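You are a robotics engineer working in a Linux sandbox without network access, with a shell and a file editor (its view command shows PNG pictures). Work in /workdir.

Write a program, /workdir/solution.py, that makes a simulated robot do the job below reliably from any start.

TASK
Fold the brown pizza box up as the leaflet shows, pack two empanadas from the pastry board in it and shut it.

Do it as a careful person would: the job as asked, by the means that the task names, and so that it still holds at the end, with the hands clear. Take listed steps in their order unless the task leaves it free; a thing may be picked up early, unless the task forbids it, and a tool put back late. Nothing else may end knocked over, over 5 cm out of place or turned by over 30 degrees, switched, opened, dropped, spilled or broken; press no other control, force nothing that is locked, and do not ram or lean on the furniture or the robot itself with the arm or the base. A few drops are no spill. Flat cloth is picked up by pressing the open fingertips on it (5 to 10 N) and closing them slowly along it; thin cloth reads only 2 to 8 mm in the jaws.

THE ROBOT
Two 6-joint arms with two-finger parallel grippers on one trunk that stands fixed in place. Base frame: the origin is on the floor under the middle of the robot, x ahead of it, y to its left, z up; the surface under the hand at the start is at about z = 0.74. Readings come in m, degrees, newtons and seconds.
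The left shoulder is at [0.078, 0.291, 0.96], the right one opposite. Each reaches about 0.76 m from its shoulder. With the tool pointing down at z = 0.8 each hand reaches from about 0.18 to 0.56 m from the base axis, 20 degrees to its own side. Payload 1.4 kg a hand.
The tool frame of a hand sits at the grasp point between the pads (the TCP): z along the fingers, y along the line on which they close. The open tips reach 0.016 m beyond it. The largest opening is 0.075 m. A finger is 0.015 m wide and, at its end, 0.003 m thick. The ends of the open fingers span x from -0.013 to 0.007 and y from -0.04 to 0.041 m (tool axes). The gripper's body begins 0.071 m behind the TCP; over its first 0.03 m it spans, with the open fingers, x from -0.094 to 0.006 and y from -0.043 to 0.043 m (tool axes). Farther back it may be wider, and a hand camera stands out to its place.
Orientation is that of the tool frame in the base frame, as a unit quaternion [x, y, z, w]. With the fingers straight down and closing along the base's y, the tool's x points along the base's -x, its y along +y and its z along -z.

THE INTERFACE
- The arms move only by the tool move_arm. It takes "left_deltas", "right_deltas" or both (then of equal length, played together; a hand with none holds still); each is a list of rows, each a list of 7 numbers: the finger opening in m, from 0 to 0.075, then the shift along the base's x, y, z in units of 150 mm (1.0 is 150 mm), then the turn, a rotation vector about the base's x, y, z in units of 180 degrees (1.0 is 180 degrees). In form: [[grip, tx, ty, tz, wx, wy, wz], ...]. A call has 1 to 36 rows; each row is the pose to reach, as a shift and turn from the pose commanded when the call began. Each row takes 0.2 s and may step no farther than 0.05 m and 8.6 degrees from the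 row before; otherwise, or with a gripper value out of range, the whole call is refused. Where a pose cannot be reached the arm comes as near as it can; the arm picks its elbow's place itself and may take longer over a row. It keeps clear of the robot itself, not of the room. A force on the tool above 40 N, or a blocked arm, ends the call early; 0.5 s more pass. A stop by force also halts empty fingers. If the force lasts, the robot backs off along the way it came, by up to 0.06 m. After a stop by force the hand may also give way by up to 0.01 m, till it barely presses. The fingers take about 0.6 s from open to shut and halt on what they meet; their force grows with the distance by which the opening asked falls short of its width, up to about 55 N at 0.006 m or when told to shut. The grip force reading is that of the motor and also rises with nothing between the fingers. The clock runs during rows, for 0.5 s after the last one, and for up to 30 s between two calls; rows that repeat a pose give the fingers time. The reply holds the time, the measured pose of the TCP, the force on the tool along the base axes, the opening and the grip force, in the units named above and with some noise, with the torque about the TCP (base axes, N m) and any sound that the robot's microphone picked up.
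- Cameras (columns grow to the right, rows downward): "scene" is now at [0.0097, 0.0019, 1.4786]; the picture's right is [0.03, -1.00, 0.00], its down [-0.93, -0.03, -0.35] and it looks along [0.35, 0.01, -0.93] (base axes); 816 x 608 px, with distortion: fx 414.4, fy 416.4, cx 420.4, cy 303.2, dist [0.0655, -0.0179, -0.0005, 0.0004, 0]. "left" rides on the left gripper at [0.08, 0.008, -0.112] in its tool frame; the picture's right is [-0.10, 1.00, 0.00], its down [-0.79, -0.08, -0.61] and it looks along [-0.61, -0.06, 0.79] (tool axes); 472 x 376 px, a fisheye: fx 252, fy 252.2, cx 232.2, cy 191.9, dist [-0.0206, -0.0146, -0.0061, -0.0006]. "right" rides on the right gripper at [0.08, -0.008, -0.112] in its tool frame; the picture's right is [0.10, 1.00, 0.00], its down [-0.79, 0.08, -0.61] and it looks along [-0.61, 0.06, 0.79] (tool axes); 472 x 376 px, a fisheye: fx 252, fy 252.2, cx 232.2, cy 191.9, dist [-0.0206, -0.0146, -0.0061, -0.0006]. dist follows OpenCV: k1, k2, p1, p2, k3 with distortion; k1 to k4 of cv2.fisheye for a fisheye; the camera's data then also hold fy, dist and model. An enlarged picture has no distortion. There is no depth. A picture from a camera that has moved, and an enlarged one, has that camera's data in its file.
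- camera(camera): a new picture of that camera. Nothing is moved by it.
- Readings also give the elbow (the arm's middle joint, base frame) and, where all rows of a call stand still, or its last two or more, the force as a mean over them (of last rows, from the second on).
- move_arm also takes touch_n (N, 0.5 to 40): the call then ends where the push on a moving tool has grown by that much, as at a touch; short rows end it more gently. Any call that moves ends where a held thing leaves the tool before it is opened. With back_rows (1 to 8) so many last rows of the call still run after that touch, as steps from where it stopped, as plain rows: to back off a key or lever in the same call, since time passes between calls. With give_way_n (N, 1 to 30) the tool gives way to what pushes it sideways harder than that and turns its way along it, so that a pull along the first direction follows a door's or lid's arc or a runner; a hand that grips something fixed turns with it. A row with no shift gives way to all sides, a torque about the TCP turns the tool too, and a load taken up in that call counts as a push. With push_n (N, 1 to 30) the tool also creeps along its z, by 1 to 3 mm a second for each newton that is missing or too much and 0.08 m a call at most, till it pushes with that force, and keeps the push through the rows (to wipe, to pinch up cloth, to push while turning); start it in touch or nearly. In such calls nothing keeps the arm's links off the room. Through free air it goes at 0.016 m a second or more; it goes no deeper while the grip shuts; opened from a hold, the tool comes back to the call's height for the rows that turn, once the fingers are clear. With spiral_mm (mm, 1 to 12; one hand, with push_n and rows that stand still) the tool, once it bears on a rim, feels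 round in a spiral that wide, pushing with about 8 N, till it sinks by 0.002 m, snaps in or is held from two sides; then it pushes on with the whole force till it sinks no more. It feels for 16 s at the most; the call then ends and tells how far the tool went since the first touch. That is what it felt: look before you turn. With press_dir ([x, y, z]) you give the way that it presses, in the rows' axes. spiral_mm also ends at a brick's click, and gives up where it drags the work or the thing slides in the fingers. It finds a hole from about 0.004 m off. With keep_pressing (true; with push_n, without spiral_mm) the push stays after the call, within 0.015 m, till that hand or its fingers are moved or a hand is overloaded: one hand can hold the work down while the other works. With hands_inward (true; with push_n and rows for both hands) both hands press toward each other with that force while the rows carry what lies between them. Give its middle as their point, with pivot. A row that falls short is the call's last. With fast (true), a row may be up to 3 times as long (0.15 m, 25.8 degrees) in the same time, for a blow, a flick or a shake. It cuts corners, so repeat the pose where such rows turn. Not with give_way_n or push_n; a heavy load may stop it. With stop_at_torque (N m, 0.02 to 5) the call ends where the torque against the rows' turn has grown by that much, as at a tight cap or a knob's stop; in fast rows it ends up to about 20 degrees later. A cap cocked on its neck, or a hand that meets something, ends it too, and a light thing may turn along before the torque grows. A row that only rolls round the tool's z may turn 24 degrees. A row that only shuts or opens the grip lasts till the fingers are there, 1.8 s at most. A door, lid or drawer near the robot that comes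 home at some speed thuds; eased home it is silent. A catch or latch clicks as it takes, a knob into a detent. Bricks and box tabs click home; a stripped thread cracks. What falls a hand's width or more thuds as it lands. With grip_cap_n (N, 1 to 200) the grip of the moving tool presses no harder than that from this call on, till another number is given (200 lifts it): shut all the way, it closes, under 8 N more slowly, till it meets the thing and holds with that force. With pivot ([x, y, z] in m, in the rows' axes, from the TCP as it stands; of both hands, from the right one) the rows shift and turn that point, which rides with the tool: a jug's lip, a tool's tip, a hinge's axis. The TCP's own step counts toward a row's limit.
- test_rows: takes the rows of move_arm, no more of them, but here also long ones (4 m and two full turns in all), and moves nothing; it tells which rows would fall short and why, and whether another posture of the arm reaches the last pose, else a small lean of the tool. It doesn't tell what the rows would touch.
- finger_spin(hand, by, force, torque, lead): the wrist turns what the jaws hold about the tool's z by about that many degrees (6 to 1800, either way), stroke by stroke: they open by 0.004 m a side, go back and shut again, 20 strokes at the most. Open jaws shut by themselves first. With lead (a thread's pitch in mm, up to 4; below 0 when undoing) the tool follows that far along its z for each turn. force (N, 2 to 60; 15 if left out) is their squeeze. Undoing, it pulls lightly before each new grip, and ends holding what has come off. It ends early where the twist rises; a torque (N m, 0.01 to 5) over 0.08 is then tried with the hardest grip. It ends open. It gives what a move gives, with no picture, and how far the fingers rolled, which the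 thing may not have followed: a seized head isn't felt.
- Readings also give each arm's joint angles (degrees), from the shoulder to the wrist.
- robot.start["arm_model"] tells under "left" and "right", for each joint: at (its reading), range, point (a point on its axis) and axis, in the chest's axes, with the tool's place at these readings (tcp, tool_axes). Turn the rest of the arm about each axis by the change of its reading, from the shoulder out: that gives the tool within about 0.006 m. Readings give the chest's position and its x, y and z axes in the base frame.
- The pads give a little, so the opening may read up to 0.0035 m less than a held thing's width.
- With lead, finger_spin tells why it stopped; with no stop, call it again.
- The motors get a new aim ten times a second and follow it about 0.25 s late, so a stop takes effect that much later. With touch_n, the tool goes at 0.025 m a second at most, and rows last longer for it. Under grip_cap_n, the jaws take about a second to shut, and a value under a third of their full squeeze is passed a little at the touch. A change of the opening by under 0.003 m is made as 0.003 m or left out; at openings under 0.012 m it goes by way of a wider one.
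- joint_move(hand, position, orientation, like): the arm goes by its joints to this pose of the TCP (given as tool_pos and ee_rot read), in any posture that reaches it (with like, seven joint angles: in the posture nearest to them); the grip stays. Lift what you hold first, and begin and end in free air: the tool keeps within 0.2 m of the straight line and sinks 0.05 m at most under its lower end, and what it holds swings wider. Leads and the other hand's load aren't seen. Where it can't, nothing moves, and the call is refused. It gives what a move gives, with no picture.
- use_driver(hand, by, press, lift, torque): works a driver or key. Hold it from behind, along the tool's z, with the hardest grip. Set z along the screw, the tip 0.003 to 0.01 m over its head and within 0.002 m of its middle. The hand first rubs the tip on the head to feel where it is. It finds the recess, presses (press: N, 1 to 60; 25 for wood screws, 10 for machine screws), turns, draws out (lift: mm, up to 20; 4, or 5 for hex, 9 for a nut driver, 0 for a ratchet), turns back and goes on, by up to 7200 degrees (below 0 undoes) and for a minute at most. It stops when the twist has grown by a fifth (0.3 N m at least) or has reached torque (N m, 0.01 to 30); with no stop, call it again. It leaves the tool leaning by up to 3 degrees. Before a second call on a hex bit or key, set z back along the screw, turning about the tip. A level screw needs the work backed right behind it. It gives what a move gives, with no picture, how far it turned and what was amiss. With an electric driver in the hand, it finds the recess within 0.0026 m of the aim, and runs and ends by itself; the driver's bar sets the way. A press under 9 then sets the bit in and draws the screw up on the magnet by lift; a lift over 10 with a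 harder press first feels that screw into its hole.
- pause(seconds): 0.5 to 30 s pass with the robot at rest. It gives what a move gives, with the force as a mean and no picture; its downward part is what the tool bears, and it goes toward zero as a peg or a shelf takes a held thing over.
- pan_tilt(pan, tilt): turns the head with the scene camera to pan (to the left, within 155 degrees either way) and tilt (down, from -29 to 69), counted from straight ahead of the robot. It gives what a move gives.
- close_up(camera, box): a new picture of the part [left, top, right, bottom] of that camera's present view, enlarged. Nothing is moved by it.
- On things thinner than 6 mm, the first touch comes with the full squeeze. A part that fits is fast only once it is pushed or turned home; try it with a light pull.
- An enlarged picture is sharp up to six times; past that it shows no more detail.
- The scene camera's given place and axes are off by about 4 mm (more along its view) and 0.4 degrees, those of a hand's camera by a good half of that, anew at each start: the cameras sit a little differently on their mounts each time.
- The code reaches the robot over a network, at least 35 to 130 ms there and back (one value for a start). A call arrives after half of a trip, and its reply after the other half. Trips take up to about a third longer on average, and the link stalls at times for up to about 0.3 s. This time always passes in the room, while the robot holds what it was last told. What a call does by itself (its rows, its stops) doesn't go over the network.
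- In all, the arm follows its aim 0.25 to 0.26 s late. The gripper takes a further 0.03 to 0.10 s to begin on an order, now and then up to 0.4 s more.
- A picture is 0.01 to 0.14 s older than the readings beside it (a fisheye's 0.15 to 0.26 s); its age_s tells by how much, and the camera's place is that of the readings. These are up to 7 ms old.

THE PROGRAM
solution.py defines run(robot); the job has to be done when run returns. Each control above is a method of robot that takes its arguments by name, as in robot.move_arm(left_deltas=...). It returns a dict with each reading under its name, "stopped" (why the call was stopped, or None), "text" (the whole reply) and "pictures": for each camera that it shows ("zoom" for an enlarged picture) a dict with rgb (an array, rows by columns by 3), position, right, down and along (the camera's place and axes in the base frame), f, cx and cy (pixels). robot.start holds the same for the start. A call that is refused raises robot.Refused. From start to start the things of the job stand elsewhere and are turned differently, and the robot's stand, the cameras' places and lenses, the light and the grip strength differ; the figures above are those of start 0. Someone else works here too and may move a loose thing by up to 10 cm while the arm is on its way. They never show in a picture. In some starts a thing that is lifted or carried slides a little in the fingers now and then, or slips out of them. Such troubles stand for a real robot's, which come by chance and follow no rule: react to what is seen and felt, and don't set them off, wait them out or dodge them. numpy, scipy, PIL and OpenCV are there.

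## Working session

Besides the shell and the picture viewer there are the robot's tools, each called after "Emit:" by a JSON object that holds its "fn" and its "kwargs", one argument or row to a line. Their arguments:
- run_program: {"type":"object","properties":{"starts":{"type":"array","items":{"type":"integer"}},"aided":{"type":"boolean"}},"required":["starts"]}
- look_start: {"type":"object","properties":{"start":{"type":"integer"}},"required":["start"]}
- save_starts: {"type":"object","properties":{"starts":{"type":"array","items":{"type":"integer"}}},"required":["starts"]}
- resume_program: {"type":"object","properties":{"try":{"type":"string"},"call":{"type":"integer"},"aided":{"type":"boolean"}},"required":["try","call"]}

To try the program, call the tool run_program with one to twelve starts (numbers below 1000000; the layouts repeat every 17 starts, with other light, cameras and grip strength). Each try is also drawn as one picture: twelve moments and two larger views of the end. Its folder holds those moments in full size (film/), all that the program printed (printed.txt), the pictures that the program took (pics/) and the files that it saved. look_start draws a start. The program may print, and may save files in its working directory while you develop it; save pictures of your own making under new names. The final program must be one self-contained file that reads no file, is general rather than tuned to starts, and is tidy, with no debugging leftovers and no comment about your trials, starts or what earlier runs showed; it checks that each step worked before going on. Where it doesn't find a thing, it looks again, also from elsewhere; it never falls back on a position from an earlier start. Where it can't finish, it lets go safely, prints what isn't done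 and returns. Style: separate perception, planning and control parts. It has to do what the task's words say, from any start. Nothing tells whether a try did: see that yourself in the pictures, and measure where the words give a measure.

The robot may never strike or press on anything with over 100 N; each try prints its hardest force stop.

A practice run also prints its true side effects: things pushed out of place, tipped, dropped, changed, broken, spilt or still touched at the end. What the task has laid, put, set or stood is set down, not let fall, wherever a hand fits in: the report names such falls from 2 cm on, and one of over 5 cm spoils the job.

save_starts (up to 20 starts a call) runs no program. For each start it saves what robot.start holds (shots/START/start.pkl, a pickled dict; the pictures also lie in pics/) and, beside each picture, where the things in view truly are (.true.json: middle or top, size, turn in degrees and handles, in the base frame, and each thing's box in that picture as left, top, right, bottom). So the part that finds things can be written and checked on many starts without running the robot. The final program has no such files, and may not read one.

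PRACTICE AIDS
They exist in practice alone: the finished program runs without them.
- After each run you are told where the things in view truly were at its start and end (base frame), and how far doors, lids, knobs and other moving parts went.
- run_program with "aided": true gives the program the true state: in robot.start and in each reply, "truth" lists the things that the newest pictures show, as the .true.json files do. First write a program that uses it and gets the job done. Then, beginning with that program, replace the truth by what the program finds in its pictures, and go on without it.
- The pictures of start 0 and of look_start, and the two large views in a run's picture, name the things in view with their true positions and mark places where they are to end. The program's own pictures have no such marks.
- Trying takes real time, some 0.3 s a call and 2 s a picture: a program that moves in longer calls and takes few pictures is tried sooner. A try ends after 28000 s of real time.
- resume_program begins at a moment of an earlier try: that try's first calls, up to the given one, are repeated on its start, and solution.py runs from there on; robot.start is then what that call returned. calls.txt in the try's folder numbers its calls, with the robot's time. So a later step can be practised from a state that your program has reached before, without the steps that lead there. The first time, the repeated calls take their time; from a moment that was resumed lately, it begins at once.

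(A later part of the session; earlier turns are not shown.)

View /workdir/pics/s.png

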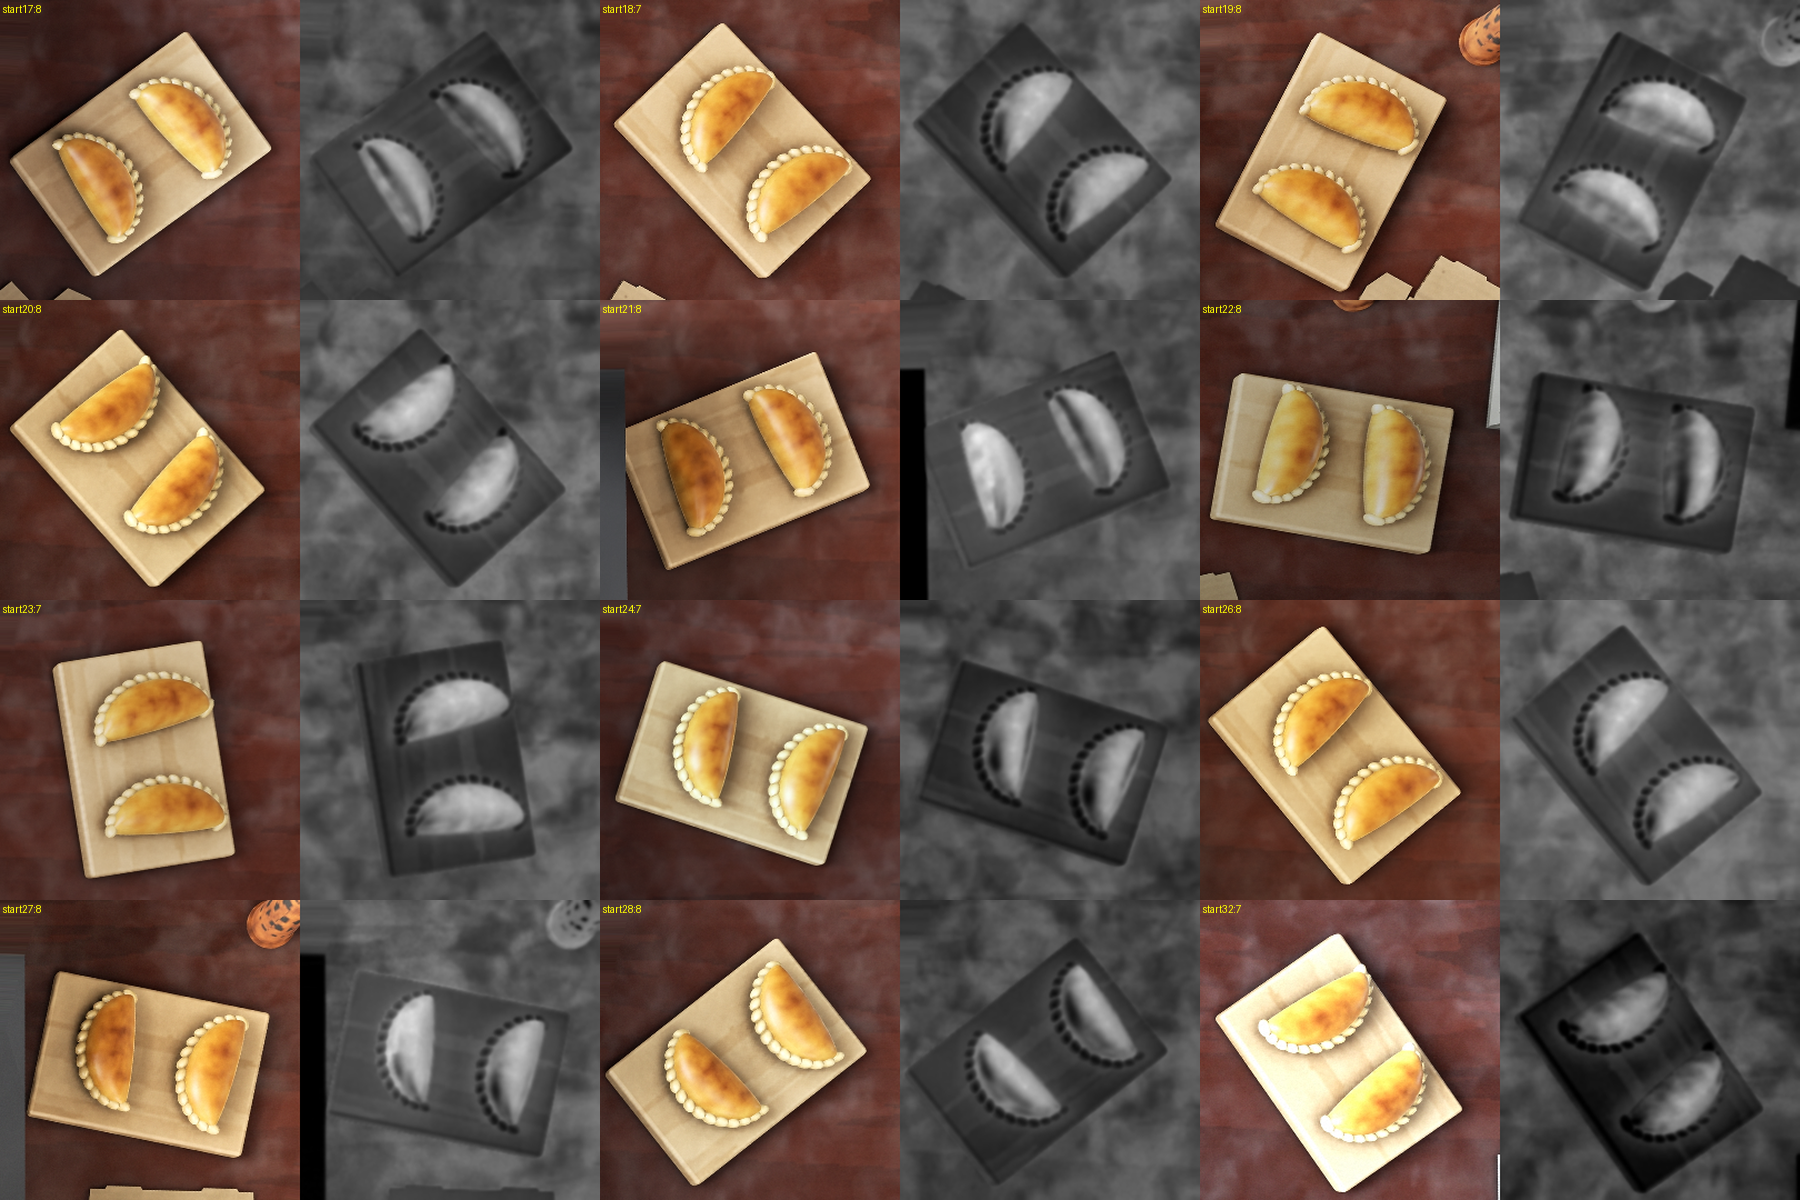

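```bash
cd /workdir && ls && wc -l src/*.py dev/*.py && cat src/a_base.py
```

```text
dev
pics
runs
shots
solution.py
src
start0
   183 src/a_base.py
   368 src/b_perception.py
   141 src/c_kinematics.py
   235 src/d_control.py
    99 src/d_eyes.py
   621 src/e_strokes.py
   173 src/f_planning.py
   475 src/g_job.py
    37 dev/an1.py
    26 dev/an2.py
    13 dev/an3.py
    29 dev/an4.py
    30 dev/an5.py
    10 dev/an6.py
    13 dev/an7.py
    19 dev/build.py
    38 dev/cal1.py
    15 dev/clear.py
     8 dev/crop.py
    20 dev/dry.py
    74 dev/dry2.py
    13 dev/e1.py
    17 dev/e10.py
    32 dev/e11.py
    31 dev/e12.py
     8 dev/e13.py
     9 dev/e14.py
    14 dev/e15.py
    26 dev/e16.py
    17 dev/e17.py
    31 dev/e18.py
    11 dev/e19.py
    19 dev/e2.py
    19 dev/e20.py
     9 dev/e21.py
    12 dev/e22.py
    10 dev/e23.py
    16 dev/e24.py
    11 dev/e25.py
    11 dev/e26.py
     7 dev/e27.py
    20 dev/e28.py
    12 dev/e29.py
    15 dev/e3.py
    11 dev/e30.py
     5 dev/e31.py
     6 dev/e32.py
    14 dev/e33.py
    11 dev/e34.py
    12 dev/e35.py
     9 dev/e36.py
    20 dev/e37.py
    13 dev/e38.py
    19 dev/e39.py
    20 dev/e4.py
    10 dev/e40.py
    11 dev/e41.py
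    11 dev/e42.py
    18 dev/e43.py
     9 dev/e44.py
    12 dev/e45.py
    33 dev/e46.py
    14 dev/e47.py
    15 dev/e48.py
    12 dev/e49.py
    15 dev/e5.py
     2 dev/e50.py
    16 dev/e6.py
    12 dev/e7.py
    11 dev/e8.py
    25 dev/e9.py
    72 dev/env.py
    45 dev/flat.py
    20 dev/geom.py
   178 dev/hooks.py
    28 dev/kin.py
    88 dev/lib0.py
   204 dev/lib1.py
    37 dev/p2.py
    58 dev/p3.py
    41 dev/p4.py
    45 dev/p5.py
   121 dev/plan.py
    48 dev/prim.py
    60 dev/prim_pinch.py
    47 dev/prim_two.py
    31 dev/reach1.py
    23 dev/rect.py
    20 dev/sheet.py
    12 dev/t1.py
    24 dev/t2.py
     7 dev/t3.py
    13 dev/t4.py
     5 dev/t5.py
     6 dev/t6.py
    13 dev/t7.py
    12 dev/t8.py
    23 dev/top.py
  4644 total
"""Folds a pizza box from its flat blank, packs two empanadas in it and shuts it.

Lengths are in millimetres, forces in newtons and angles in degrees; only the arms'
joints are in radians. Places on the box are (u, v, z): from the middle of its floor,
v toward the lid, u across, z above the table. With the lid on the robot's left, the
"far" parts are at +u and the "near" ones at -u.

Parts: the box's shape, perception, the arms' kinematics, planning, control, the job.
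"""
import copy
import itertools
from dataclasses import dataclass, field, replace
from functools import cached_property, lru_cache
from math import acos, asin, atan2, cos, sin

import cv2
import numpy as np
from scipy.optimize import least_squares
from scipy.spatial import cKDTree
from scipy.spatial.transform import Rotation

X, Y, Z = np.eye(3)
DOWN = np.diag([-1.0, 1.0, -1.0])
HANDS = ("left", "right")


class Setback(Exception):
    """An attempt has to be broken off; the step can be tried again after a look."""


class GiveUp(Exception):
    """The job cannot be finished."""


def cos_sin(degrees):
    return np.cos(np.radians(degrees)), np.sin(np.radians(degrees))


def cross(a, b):
    return np.array([a[1] * b[2] - a[2] * b[1], a[2] * b[0] - a[0] * b[2], a[0] * b[1] - a[1] * b[0]])


def norm(v):
    return float(np.sqrt(np.dot(v, v)))


def from_rotvec(vector):
    return cv2.Rodrigues(np.asarray(vector, float))[0]


def to_rotvec(matrix):
    return Rotation.from_matrix(matrix).as_rotvec()


def turn(axis, degrees):
    return from_rotvec(np.asarray(axis, float) * np.radians(degrees) / max(norm(axis), 1e-12))


def wrap(degrees):
    return (degrees + 180) % 360 - 180


def other(hand):
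    return HANDS[hand == "left"]


# ---------------------------------------------------------------------------------------
# The box's shape
# ---------------------------------------------------------------------------------------

CARD = 3.0
HALF_U, HALF_V = 81.5, 76.5     # the floor, to its creases
SIDE_V = 73.5                   # the sides end here, and the ears begin
WALL = 43.1                     # a wall, from crease to crease
WALL_TOP = 6.6
LID_U, LID_LENGTH = 77.3, 142.9
SIDES = {"near": -1, "far": 1}


class Panel:
    """A convex piece of the flat blank that hangs on its parent along its first edge."""

    def __init__(self, parent, corners):
        self.parent = parent
        flat = np.array(corners, float)
        edges = np.roll(flat, -1, axis=0) - flat
        normals = edges[:, ::-1] * [1, -1] / np.linalg.norm(edges, axis=1)[:, None]
        self.normals = normals * np.sign(((flat - flat.mean(0)) * normals).sum(1))[:, None]
        self.offsets = (flat * self.normals).sum(1)
        self.corners = np.c_[flat, np.full(len(flat), CARD / 2)]
        self.hinge = self.corners[:2].mean(0)
        self.outward = np.r_[-self.normals[0], 0]
        self.length = ((self.corners - self.hinge) @ self.outward).max()


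def _panels():
    def strip(v0, half0, v1, half1):
        return [(-half0, v0), (half0, v0), (half1, v1), (-half1, v1)]

    panels = {
        "floor": Panel(None, strip(-HALF_V, HALF_U, HALF_V, HALF_U)),
        "front wall": Panel("floor", strip(-HALF_V, 83, -119.7, 83)),
        "wall top": Panel("front wall", strip(-119.7, 79, -126.3, 78.6)),
        "inner wall": Panel("wall top", strip(-126.3, 78.6, -168.6, 75.9)),
        "back wall": Panel("floor", strip(HALF_V, 82.5, 119.6, 82.5)),
        "lid": Panel("back wall", strip(119.6, LID_U, 262.5, LID_U)),
        "flap": Panel("lid", strip(262.5, 72.3, 296.3, 60.4)),
    }
    for name, sign in SIDES.items():
        for part, parent, corners in (
            ("side", "floor", [(HALF_U, -SIDE_V), (HALF_U, SIDE_V), (124.7, SIDE_V), (124.7, -SIDE_V)]),
            ("front ear", name + " side",
             [(84.3, -SIDE_V), (122.4, -SIDE_V), (122.4, -109.5), (112.6, -129.2), (84.3, -129.2)]),
            ("back ear", name + " side",
             [(84.3, SIDE_V), (122.4, SIDE_V), (122.4, 103.4), (112.6, 123.2), (84.3, 123.2)]),
            ("wing", "lid", [(LID_U, 125.5), (LID_U, 254.8), (112, 241.5), (112, 164.2), (105.5, 149.8),
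                             (98.5, 139.3), (91.3, 131.3), (84.5, 127.3)]),
        ):
            panels[f"{name} {part}"] = Panel(parent, [(sign * u, v) for u, v in corners])
    return panels


PANELS = _panels()

# One half of the flat blank's outer edge, in runs without a slit.
OUTLINE = (
    [(0, -167.6), (27.1, -167.6), (29.2, -170.6), (60.4, -170.6), (62.3, -167.6), (75.9, -167.6), (79, -119.7)],
    [(84.3, -120), (84.3, -129.2), (112.6, -129.2), (122.4, -109.5), (122.4, -73.6), (124.7, -73.6),
     (124.7, 73.6), (122.4, 73.6), (122.4, 103.4), (112.6, 123.2), (84.3, 123.2)],
    [(84.5, 127.3), (91.3, 131.3), (98.5, 139.3), (105.5, 149.8), (112, 164.2), (112, 241.5), (77.3, 254.8),
     (77.3, 262.5), (72.3, 262.5), (60.4, 296.3), (0, 296.3)],
)


class Box:
    """Where the box lies, and how far each crease is folded (0 flat, 90 square)."""

    def __init__(self, origin, yaw, angles=None):
        self.origin = np.array(origin, float)
        self.yaw = float(yaw)
        self.axes = turn(Z, yaw)
        self.angles = {**dict.fromkeys(PANELS, 0.0), **(angles or {})}
        self._frames = None

    def placed(self, x, y, yaw):
        return Box((x, y, self.origin[2]), yaw, self.angles)

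    def folded(self, angles):
        return Box(self.origin, self.yaw, {**self.angles, **angles})

    @property
    def place(self):
        return np.array([*self.origin[:2], self.yaw])

    def point(self, local):
        return self.origin + np.asarray(local, float) @ self.axes.T

    def local(self, point):
        return (np.asarray(point) - self.origin) @ self.axes

    def frames(self):
        """For each panel the rotation and shift that take it from the flat blank into the room."""
        if self._frames is None:
            self._frames = {"floor": (self.axes, self.origin)}
            for name, panel in PANELS.items():
                if panel.parent:
                    rotation, shift = self._frames[panel.parent]
                    fold = turn(cross(panel.outward, Z), self.angles[name])
                    self._frames[name] = (rotation @ fold, shift + rotation @ (panel.hinge - fold @ panel.hinge))
        return self._frames

    def corners(self):
        return {name: PANELS[name].corners @ r.T + t for name, (r, t) in self.frames().items()}

    def distance(self, points, ignore=()):
        """About how near the points come to the card."""
        nearest = np.inf
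        for name, (rotation, shift) in self.frames().items():
            if name not in ignore and len(points):
                flat = (points - shift) @ rotation
                beside = (flat[:, :2] @ PANELS[name].normals.T - PANELS[name].offsets).max(1)
                nearest = min(nearest, np.hypot(np.maximum(beside, 0), flat[:, 2] - CARD / 2).min() - CARD / 2)
        return nearest
```

```bash
cd /workdir && cat src/b_perception.py
```

```text
# ---------------------------------------------------------------------------------------
# Perception
# ---------------------------------------------------------------------------------------

class View:
    """A picture with its camera. `hidden` marks the pixels that the robot itself covers."""

    def __init__(self, picture):
        self.rgb = np.asarray(picture["rgb"])
        self.origin = 1000 * np.array(picture["position"], float)
        self.axes = Rotation.from_matrix([picture[k] for k in ("right", "down", "along")]).as_matrix()
        self.focal = np.array([picture["f"], picture.get("fy", picture["f"])], float)
        self.centre = np.array([picture["cx"], picture["cy"]], float)
        self.fisheye = picture.get("model") == "fisheye"
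        self.dist = picture.get("dist")
        self.hidden = np.zeros(self.rgb.shape[:2], np.uint8)

    def moved(self, rotation, shift):
        """The same picture with the camera's pose put through a rigid motion."""
        view = copy.copy(self)
        view.origin, view.axes = rotation @ self.origin + shift, self.axes @ rotation.T
        return view

    def project(self, points):
        seen = (np.asarray(points) - self.origin) @ self.axes.T
        xy, depth, k = seen[..., :2], seen[..., 2:], self.dist
        if self.fisheye:
            r = np.linalg.norm(xy, axis=-1, keepdims=True) + 1e-9
            t = np.minimum(np.arctan2(r, depth), 1.35)
            xy = xy / r * t * (1 + k[0] * t ** 2 + k[1] * t ** 4 + k[2] * t ** 6 + k[3] * t ** 8)
        else:
            xy = xy / np.maximum(depth, 20)
            if k is not None:
                xy = np.clip(xy, -1.3, 1.3)
                x, y, r2 = xy[..., 0], xy[..., 1], (xy ** 2).sum(-1)
                grow = 1 + k[0] * r2 + k[1] * r2 ** 2 + k[4] * r2 ** 3
                xy = np.stack([x * grow + 2 * k[2] * x * y + k[3] * (r2 + 2 * x * x),
                               y * grow + 2 * k[3] * x * y + k[2] * (r2 + 2 * y * y)], -1)
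        return self.centre + self.focal * xy

    def hide(self, solids, margin):
        """Marks what the convex hulls of these point sets cover, grown by `margin` pixels."""
        for solid in solids:
            solid = solid[(solid - self.origin) @ self.axes[2] > 20]
            if len(solid) > 2:
                hull = cv2.convexHull(np.clip(self.project(solid), -8000, 8000).astype(np.int32))
                cv2.fillConvexPoly(self.hidden, hull, 1)
                cv2.polylines(self.hidden, [hull], True, 1, 2 * margin + 1)
        if self.fisheye:
            rows, columns = np.indices(self.hidden.shape)
            self.hidden[np.hypot(columns - self.centre[0], rows - self.centre[1]) > 0.95 * self.focal[0]] = 1


def sample(image, pixels, border=None):
    mode = cv2.BORDER_REPLICATE if border is None else cv2.BORDER_CONSTANT
    return cv2.remap(image, pixels.astype(np.float32), None, cv2.INTER_LINEAR, borderMode=mode,
                     borderValue=border or 0)


def disc(radius):
    return cv2.getStructuringElement(cv2.MORPH_ELLIPSE, (2 * int(radius) + 1,) * 2)


class TopView:
    """A view cast onto a level plane: columns run along x and rows along y, `cell` mm apart."""

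    def __init__(self, view, height, low, high, cell):
        self.camera, self.height, self.low, self.cell = view.origin, height, np.array(low, float), cell
        x, y = np.meshgrid(*(np.arange(a, b, cell) for a, b in zip(low, high)))
        self.xy = np.stack([x, y], -1)
        pixels = view.project(np.dstack([x, y, np.full_like(x, height, float)]))
        self.rgb = sample(view.rgb, pixels)
        self.seen = sample(view.hidden.astype(np.float32), pixels, border=1) < 0.01

    def shadow(self, box):
        """The cells that the box covers as seen from the camera."""
        mask = np.zeros(self.seen.shape, np.uint8)
        for corners in box.corners().values():
            rays = corners - self.camera
            xy = self.camera[:2] + rays[:, :2] * ((self.height - self.camera[2]) / rays[:, 2:])
            cv2.fillConvexPoly(mask, np.round((xy - self.low) / self.cell * 8).astype(np.int32), 1, shift=3)
        return mask


def log_colours(rgb, blur=1.0):
    return np.log(cv2.GaussianBlur(rgb.astype(np.float32), (0, 0), blur) + 5).transpose(2, 0, 1)


def tan(rgb):
    """Highest for brown card, lower for grey and white things, lowest for red ones."""
    red, green, blue = log_colours(rgb)
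    return (green - blue) - 0.6 * (red - green)


def card_votes(colour, level, seen):
    """+1 where a pixel has the card's colour, -1 where it has not, 0 where nothing is seen."""
    return (np.clip((colour - 0.5 * level) / (0.25 * level), -1, 1) * seen).astype(np.float32)


def card_colour(rgb, seen, card):
    """The picture's tan, counted from that of a grey thing, and the card's own level in it."""
    colour = tan(rgb)
    level = np.median(colour[card & seen]) if (card & seen).sum() > 200 else np.percentile(colour[seen], 93)
    return colour - (level - CARD_TAN), CARD_TAN


CARD_TAN = 0.28
WORKSPACE = (100, -650), (900, 700)


def search_box(view, box, yaws):
    """The place, anywhere in the workspace, where the box's outline best matches card-coloured cells."""
    top = TopView(view, box.origin[2] + CARD, *WORKSPACE, cell=4)
    votes = card_votes(*card_colour(top.rgb, top.seen, np.zeros_like(top.seen)), top.seen)
    reach, best = 340, (-np.inf, box)
    patch = TopView(view, top.height, box.origin[:2] - reach, box.origin[:2] + reach + 1, top.cell)
    for yaw in yaws:
        inside = patch.shadow(box.placed(*box.origin[:2], yaw))
        template = 2.0 * inside - cv2.dilate(inside, disc(4))
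        match = cv2.filter2D(votes, -1, template.astype(np.float32), borderType=cv2.BORDER_CONSTANT)
        _, score, _, (column, row) = cv2.minMaxLoc(match)
        if score > best[0]:
            best = (score, box.placed(*top.xy[row, column], yaw))
    return best[1]


class BoxMatch:
    """Scores states of the box in one view by the card they cover and the cut edges they explain."""

    EDGE_WEIGHT = 1.0

    def __init__(self, view, box):
        self.view = view
        self.pixel = norm(box.origin - view.origin) / view.focal[0]
        self.line = max(1, int(round(2 / self.pixel)))
        seen = view.hidden == 0
        inside = cv2.erode((self.draw(box) > 0).astype(np.uint8), disc(4)) > 0
        self.votes = card_votes(*card_colour(view.rgb, seen, inside), seen)
        light = log_colours(view.rgb, 0.6)[1]
        slope = np.hypot(cv2.Sobel(light, -1, 1, 0), cv2.Sobel(light, -1, 0, 1)) / (8 * self.pixel)
        self.edges = (cv2.GaussianBlur(np.minimum(slope / 0.15, 1), (0, 0), 0.7 / self.pixel) - 0.3) * seen
        self.edges = self.edges.astype(np.float32)

    def draw(self, box):
        """1 where the box shows a face, 3 where it shows a free edge."""
        image = np.zeros(self.view.hidden.shape, np.uint8)
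        corners, frames = box.corners(), box.frames()
        depth = {name: norm(c.mean(0) - self.view.origin) - 1.5 * c[:, 2].mean() for name, c in corners.items()}
        for name in sorted(corners, key=depth.get, reverse=True):
            rim = corners[name]
            if self.view.fisheye:
                rim = (rim[:, None] + (np.roll(rim, -1, 0) - rim)[:, None] * np.arange(4)[:, None] / 4).reshape(-1, 3)
            across = frames[name][0][:, 2] * CARD / 2
            pixels = np.round(self.view.project([rim, rim + across, rim - across]) * 8).astype(np.int32)
            cv2.fillConvexPoly(image, cv2.convexHull(pixels[1:].reshape(-1, 2)), 1, shift=3)
            if name.split()[-1] in ("side", "ear", "wing", "flap") or name == "inner wall":
                free = np.roll(pixels[0], -(4 if self.view.fisheye else 1), 0)
                cv2.polylines(image, [free[:len(free) - 3 * self.view.fisheye]], False, 3, self.line, shift=3)
        return image

    def score(self, box):
        """In square millimetres of matching picture."""
        total, image = 0, self.draw(box)
        for values, mask in ((self.votes, image), (self.EDGE_WEIGHT * self.edges, image & 2)):
            total += cv2.mean(values, mask)[0] * cv2.countNonZero(mask)
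        return total * self.pixel ** 2

    def agreement(self, box):
        """The share of the box's seen pixels that look like card, and the share of it that is seen."""
        covered = self.votes[self.draw(box) > 0]
        seen = np.count_nonzero(covered)
        return (covered > 0).sum() / max(seen, 1), seen / max(len(covered), 1)


def fit_box(matches, box, ranges=None):
    """Adjusts the box's place, and the creases in `ranges` within their (least, most), to the views."""
    ranges = ranges or {}
    names = list(ranges)
    start = np.r_[box.place, [np.clip(box.angles[name], *ranges[name]) for name in names]]
    low, high = np.array([(-np.inf, np.inf)] * 3 + [ranges[name] for name in names], float).T
    spread = np.r_[10, 10, 5, (high - low)[3:] / 4]

    def state(x):
        return box.placed(*x[:3]).folded(dict(zip(names, x[3:])))

    def score(x):
        return sum(match.score(state(x)) for match in matches) - 5 * (((x - start) / spread) ** 2).sum()

    def climb(x, value, moves):
        for move in moves:
            for sign in (1, -1):
                while True:
                    trial = np.clip(x + sign * move, low, high)
                    gain = score(trial) - value
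                    if gain <= 0:
                        break
                    x, value = trial, value + gain
        return x, value

    units = np.diag(np.r_[1, 1, 0.4, np.full(len(names), 2.0)])
    swings = [units[2] + np.radians(0.4) * 100 * np.r_[box.axes[:2, 0], np.zeros(len(start) - 2)]]
    swings += [units[3 + i] - units[3 + names.index(PANELS[name].parent)]
               for i, name in enumerate(names) if PANELS[name].parent in names]
    moves = np.vstack([units, swings])
    x, value = start, score(start)
    for scale in (4, 2, 1, 1, 0.5, 0.25):
        x, value = climb(x, value, scale * moves)
        for i in range(3, len(x)) if scale in (4, 2) else ():
            for angle in np.arange(low[i], high[i], 5):
                trial = np.where(np.arange(len(x)) == i, angle, x)
                x, value = max((x, value), (trial, score(trial)), key=lambda pair: pair[1])
    return state(x)


def _outline_samples(step=4):
    points, normals = [], []
    for run in OUTLINE:
        for a, b in zip(np.array(run[:-1]), np.array(run[1:])):
            length = norm(b - a)
            along = (b - a) / length
            for d in np.arange(2 + step / 2, length - 2, step) if length > 7 else ():
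                for sign in (1, -1):
                    points.append([*(a + d * along) * [sign, 1], CARD])
                    normals.append([sign * along[1], -along[0], 0])
    return np.array(points), np.array(normals)


def sight_blank(view, box):
    """The rigid motion that puts the view's camera right, judged by the flat blank's outline.

    Returns its rotation and shift, and the number of outline samples that agree with it.
    """
    local, normals = _outline_samples()
    points, normals, middle = box.point(local), normals @ box.axes.T, box.point((0, 60, CARD))
    image = np.sqrt(cv2.GaussianBlur(view.rgb[..., 1].astype(np.float32), (0, 0), 0.7) + 4)
    hidden = view.hidden.astype(np.float32)

    def corrected(x):
        rotation = from_rotvec(x[3:] / 200)
        return rotation, middle + x[:3] - rotation @ middle

    def pixels(x, at=points):
        return view.moved(*corrected(x)).project(at)

    x = np.zeros(6)
    for reach in (10, 7, 4, 3, 2):
        at = pixels(x)
        along = pixels(x, points + np.cross(Z, normals)) - at
        along /= np.linalg.norm(along, axis=1)[:, None] + 1e-9
        out = along[:, ::-1] * [1, -1]
        out *= np.sign(((pixels(x, points + normals) - at) * out).sum(1))[:, None]
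        steps = np.arange(-reach - 1, reach + 1.1, 0.5)
        lines = at[:, None] + steps[:, None] * out[:, None]
        profile = sum(sample(image, lines + k * along[:, None]) for k in (-1, 0, 1)) / 3
        drop, steps = profile[:, :-4] - profile[:, 4:], steps[2:-2]
        peak = np.clip(np.argmax(drop * (1 - 0.3 * np.abs(steps) / reach), 1), 1, len(steps) - 2)
        a, b, c = (drop[np.arange(len(peak)), peak + k] for k in (-1, 0, 1))
        offset = steps[peak] + 0.5 * np.clip(0.5 * (a - c) / np.minimum(a - 2 * b + c, -1e-6), -1, 1)
        found, usable = at + offset[:, None] * out, (b > 0.8) & (sample(hidden, lines, border=1).max(1) < 0.01)

        def misfit(x):
            return np.r_[((found - pixels(x)) * out).sum(1) * usable, 0.01 * x]

        x = least_squares(misfit, x, loss="cauchy", f_scale=max(0.3, reach / 8), max_nfev=12).x
    return *corrected(x), int((usable & (np.abs(misfit(x)[:-6]) < 1)).sum())


def aim_at_blank(view, box):
    """The view turned about its camera till the blank's outline lies on an edge from light to dark."""
    local, normals = _outline_samples(8)
    inner, outer = (box.point(local + k * normals) for k in (-4, 4))
    image = np.sqrt(cv2.GaussianBlur(view.rgb[..., 1].astype(np.float32), (0, 0), 1.5) + 4)
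    slides = np.array(list(itertools.product(range(-39, 40, 3), repeat=2)))
    best = (-np.inf, view)
    for roll in range(-10, 11, 2):
        spin = turn(Z, roll)[:2, :2]
        a, b = ((view.project(p) - view.centre) @ spin.T + view.centre + slides[:, None] for p in (inner, outer))
        usable = sample(view.hidden.astype(np.float32), b, border=1) < 0.01
        scores = (np.clip(sample(image, a) - sample(image, b), -1, 2) * usable).sum(1)
        if scores.max() > best[0]:
            right, down = slides[scores.argmax()] / view.focal
            rotation = from_rotvec(np.array([down, -right, -np.radians(roll)]) @ view.axes)
            best = (scores.max(), view.moved(rotation, view.origin - rotation @ view.origin))
    return best[1]


@dataclass
class Empanada:
    middle: np.ndarray      # x, y
    yaw: float              # of its long axis
    foot: float             # the height of what it lies on


EMPANADA_HEIGHT, BOARD_HEIGHT = 30, 14


def find_empanadas(view, ground, low, high):
    """The golden half-moons in this part of the room that lie on something `ground` high."""
    top = TopView(view, ground + EMPANADA_HEIGHT / 2, low, high, cell=1.5)
    red, green, blue = log_colours(top.rgb)
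    warmth = red - blue
    usual = np.median((green - blue)[top.seen]) if top.seen.any() else 0
    golden = (warmth > 0.85 + np.clip(usual, -0.1, 0.15)) & (green - blue > 0.55) & (red > np.log(70)) & top.seen
    golden = cv2.morphologyEx(golden.astype(np.uint8), cv2.MORPH_CLOSE, disc(2))
    count, labels = cv2.connectedComponents(cv2.morphologyEx(golden, cv2.MORPH_OPEN, disc(5)))
    found = []
    for label in range(1, count):
        xy = top.xy[labels == label]
        spread, axes = np.linalg.eigh(np.cov(xy.T))
        along, across = ((xy - xy.mean(0)) @ axes[:, ::-1]).T
        if 65 < np.ptp(along) < 125 and 27 < np.ptp(across) < 62 and len(xy) * top.cell ** 2 > 1700:
            to_crimp = -np.sign((along ** 2 * across).mean())
            middle = xy.mean(0) + axes[:, 0] * (to_crimp * 3 + (across.max() + across.min()) / 2)
            found.append(Empanada(middle, np.degrees(np.arctan2(axes[1, 1], axes[0, 1])) % 180, ground))
    return found


class Surroundings:
    """A map of how high things other than the box stand on the table, and of where the table surely is."""

    CELL = 4
    LEAN = 4.0      # a standing leaflet rises at most so many mm for each mm behind its foot

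    def __init__(self, view, box, empanadas, nearest, leftmost):
        self.table, self.nearest, self.leftmost = box.origin[2], nearest, leftmost
        top = TopView(view, self.table, *WORKSPACE, self.CELL)
        self.low, self.size = top.low, np.array(top.seen.shape)
        green, card = log_colours(top.rgb)[1], top.shadow(box)
        around = (cv2.dilate(card, disc(10)) > cv2.dilate(card, disc(3))) & top.seen
        threshold = 0.45 * np.median(green[around]) + 0.55 * np.median(green[(card > 0) & top.seen])
        things = (green > threshold) & top.seen & (cv2.dilate(card, disc(2)) == 0) & (top.xy[..., 0] > nearest)
        count, labels = cv2.connectedComponents(cv2.morphologyEx(things.astype(np.uint8), cv2.MORPH_OPEN, disc(1)))
        boards = {labels[self.cells(e.middle[None])][0] for e in empanadas}
        self.heights, self.board = np.zeros(labels.shape, np.float32), np.zeros(labels.shape, bool)
        for label in range(1, count):
            blob = labels == label
            area = blob.sum() * self.CELL ** 2
            if label in boards:
                self.board |= blob
            elif top.xy[blob][:, 1].min() > leftmost:
                continue
            elif area > 20000:
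                behind_foot = np.cumsum(np.maximum.accumulate(blob, 1), 1) * self.CELL
                self.heights = np.maximum(self.heights, np.minimum(behind_foot * self.LEAN, 285), dtype=np.float32)
            elif area > 400:
                self.heights = np.maximum(self.heights, blob * np.float32(110))
        self._padded = {}

    def padded(self, margin, on_board):
        if (margin, on_board) not in self._padded:
            heights = np.maximum(self.heights, self.board * np.float32(0 if on_board else BOARD_HEIGHT + EMPANADA_HEIGHT))
            self._padded[margin, on_board] = cv2.dilate(heights, disc(np.ceil(margin / self.CELL)))
        return self._padded[margin, on_board]

    def cells(self, points):
        index = np.round((points[:, :2] - self.low) / self.CELL).astype(int)[:, ::-1]
        return tuple(np.clip(index, 0, self.size - 1).T)

    def clear_of(self, points, margin, on_board=False):
        heights = self.padded(margin, on_board)[self.cells(points)]
        return not np.any((heights > 0) & (points[:, 2] - self.table < heights + margin / 2))

    def on_table(self, points, margin):
        """Whether those of the points that lie at the table's height have the table under them."""
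        low = points[points[:, 2] < self.table + 4]
        return bool(np.all((low[:, 0] > self.nearest + margin) & (low[:, 1] < self.leftmost - margin)))
```

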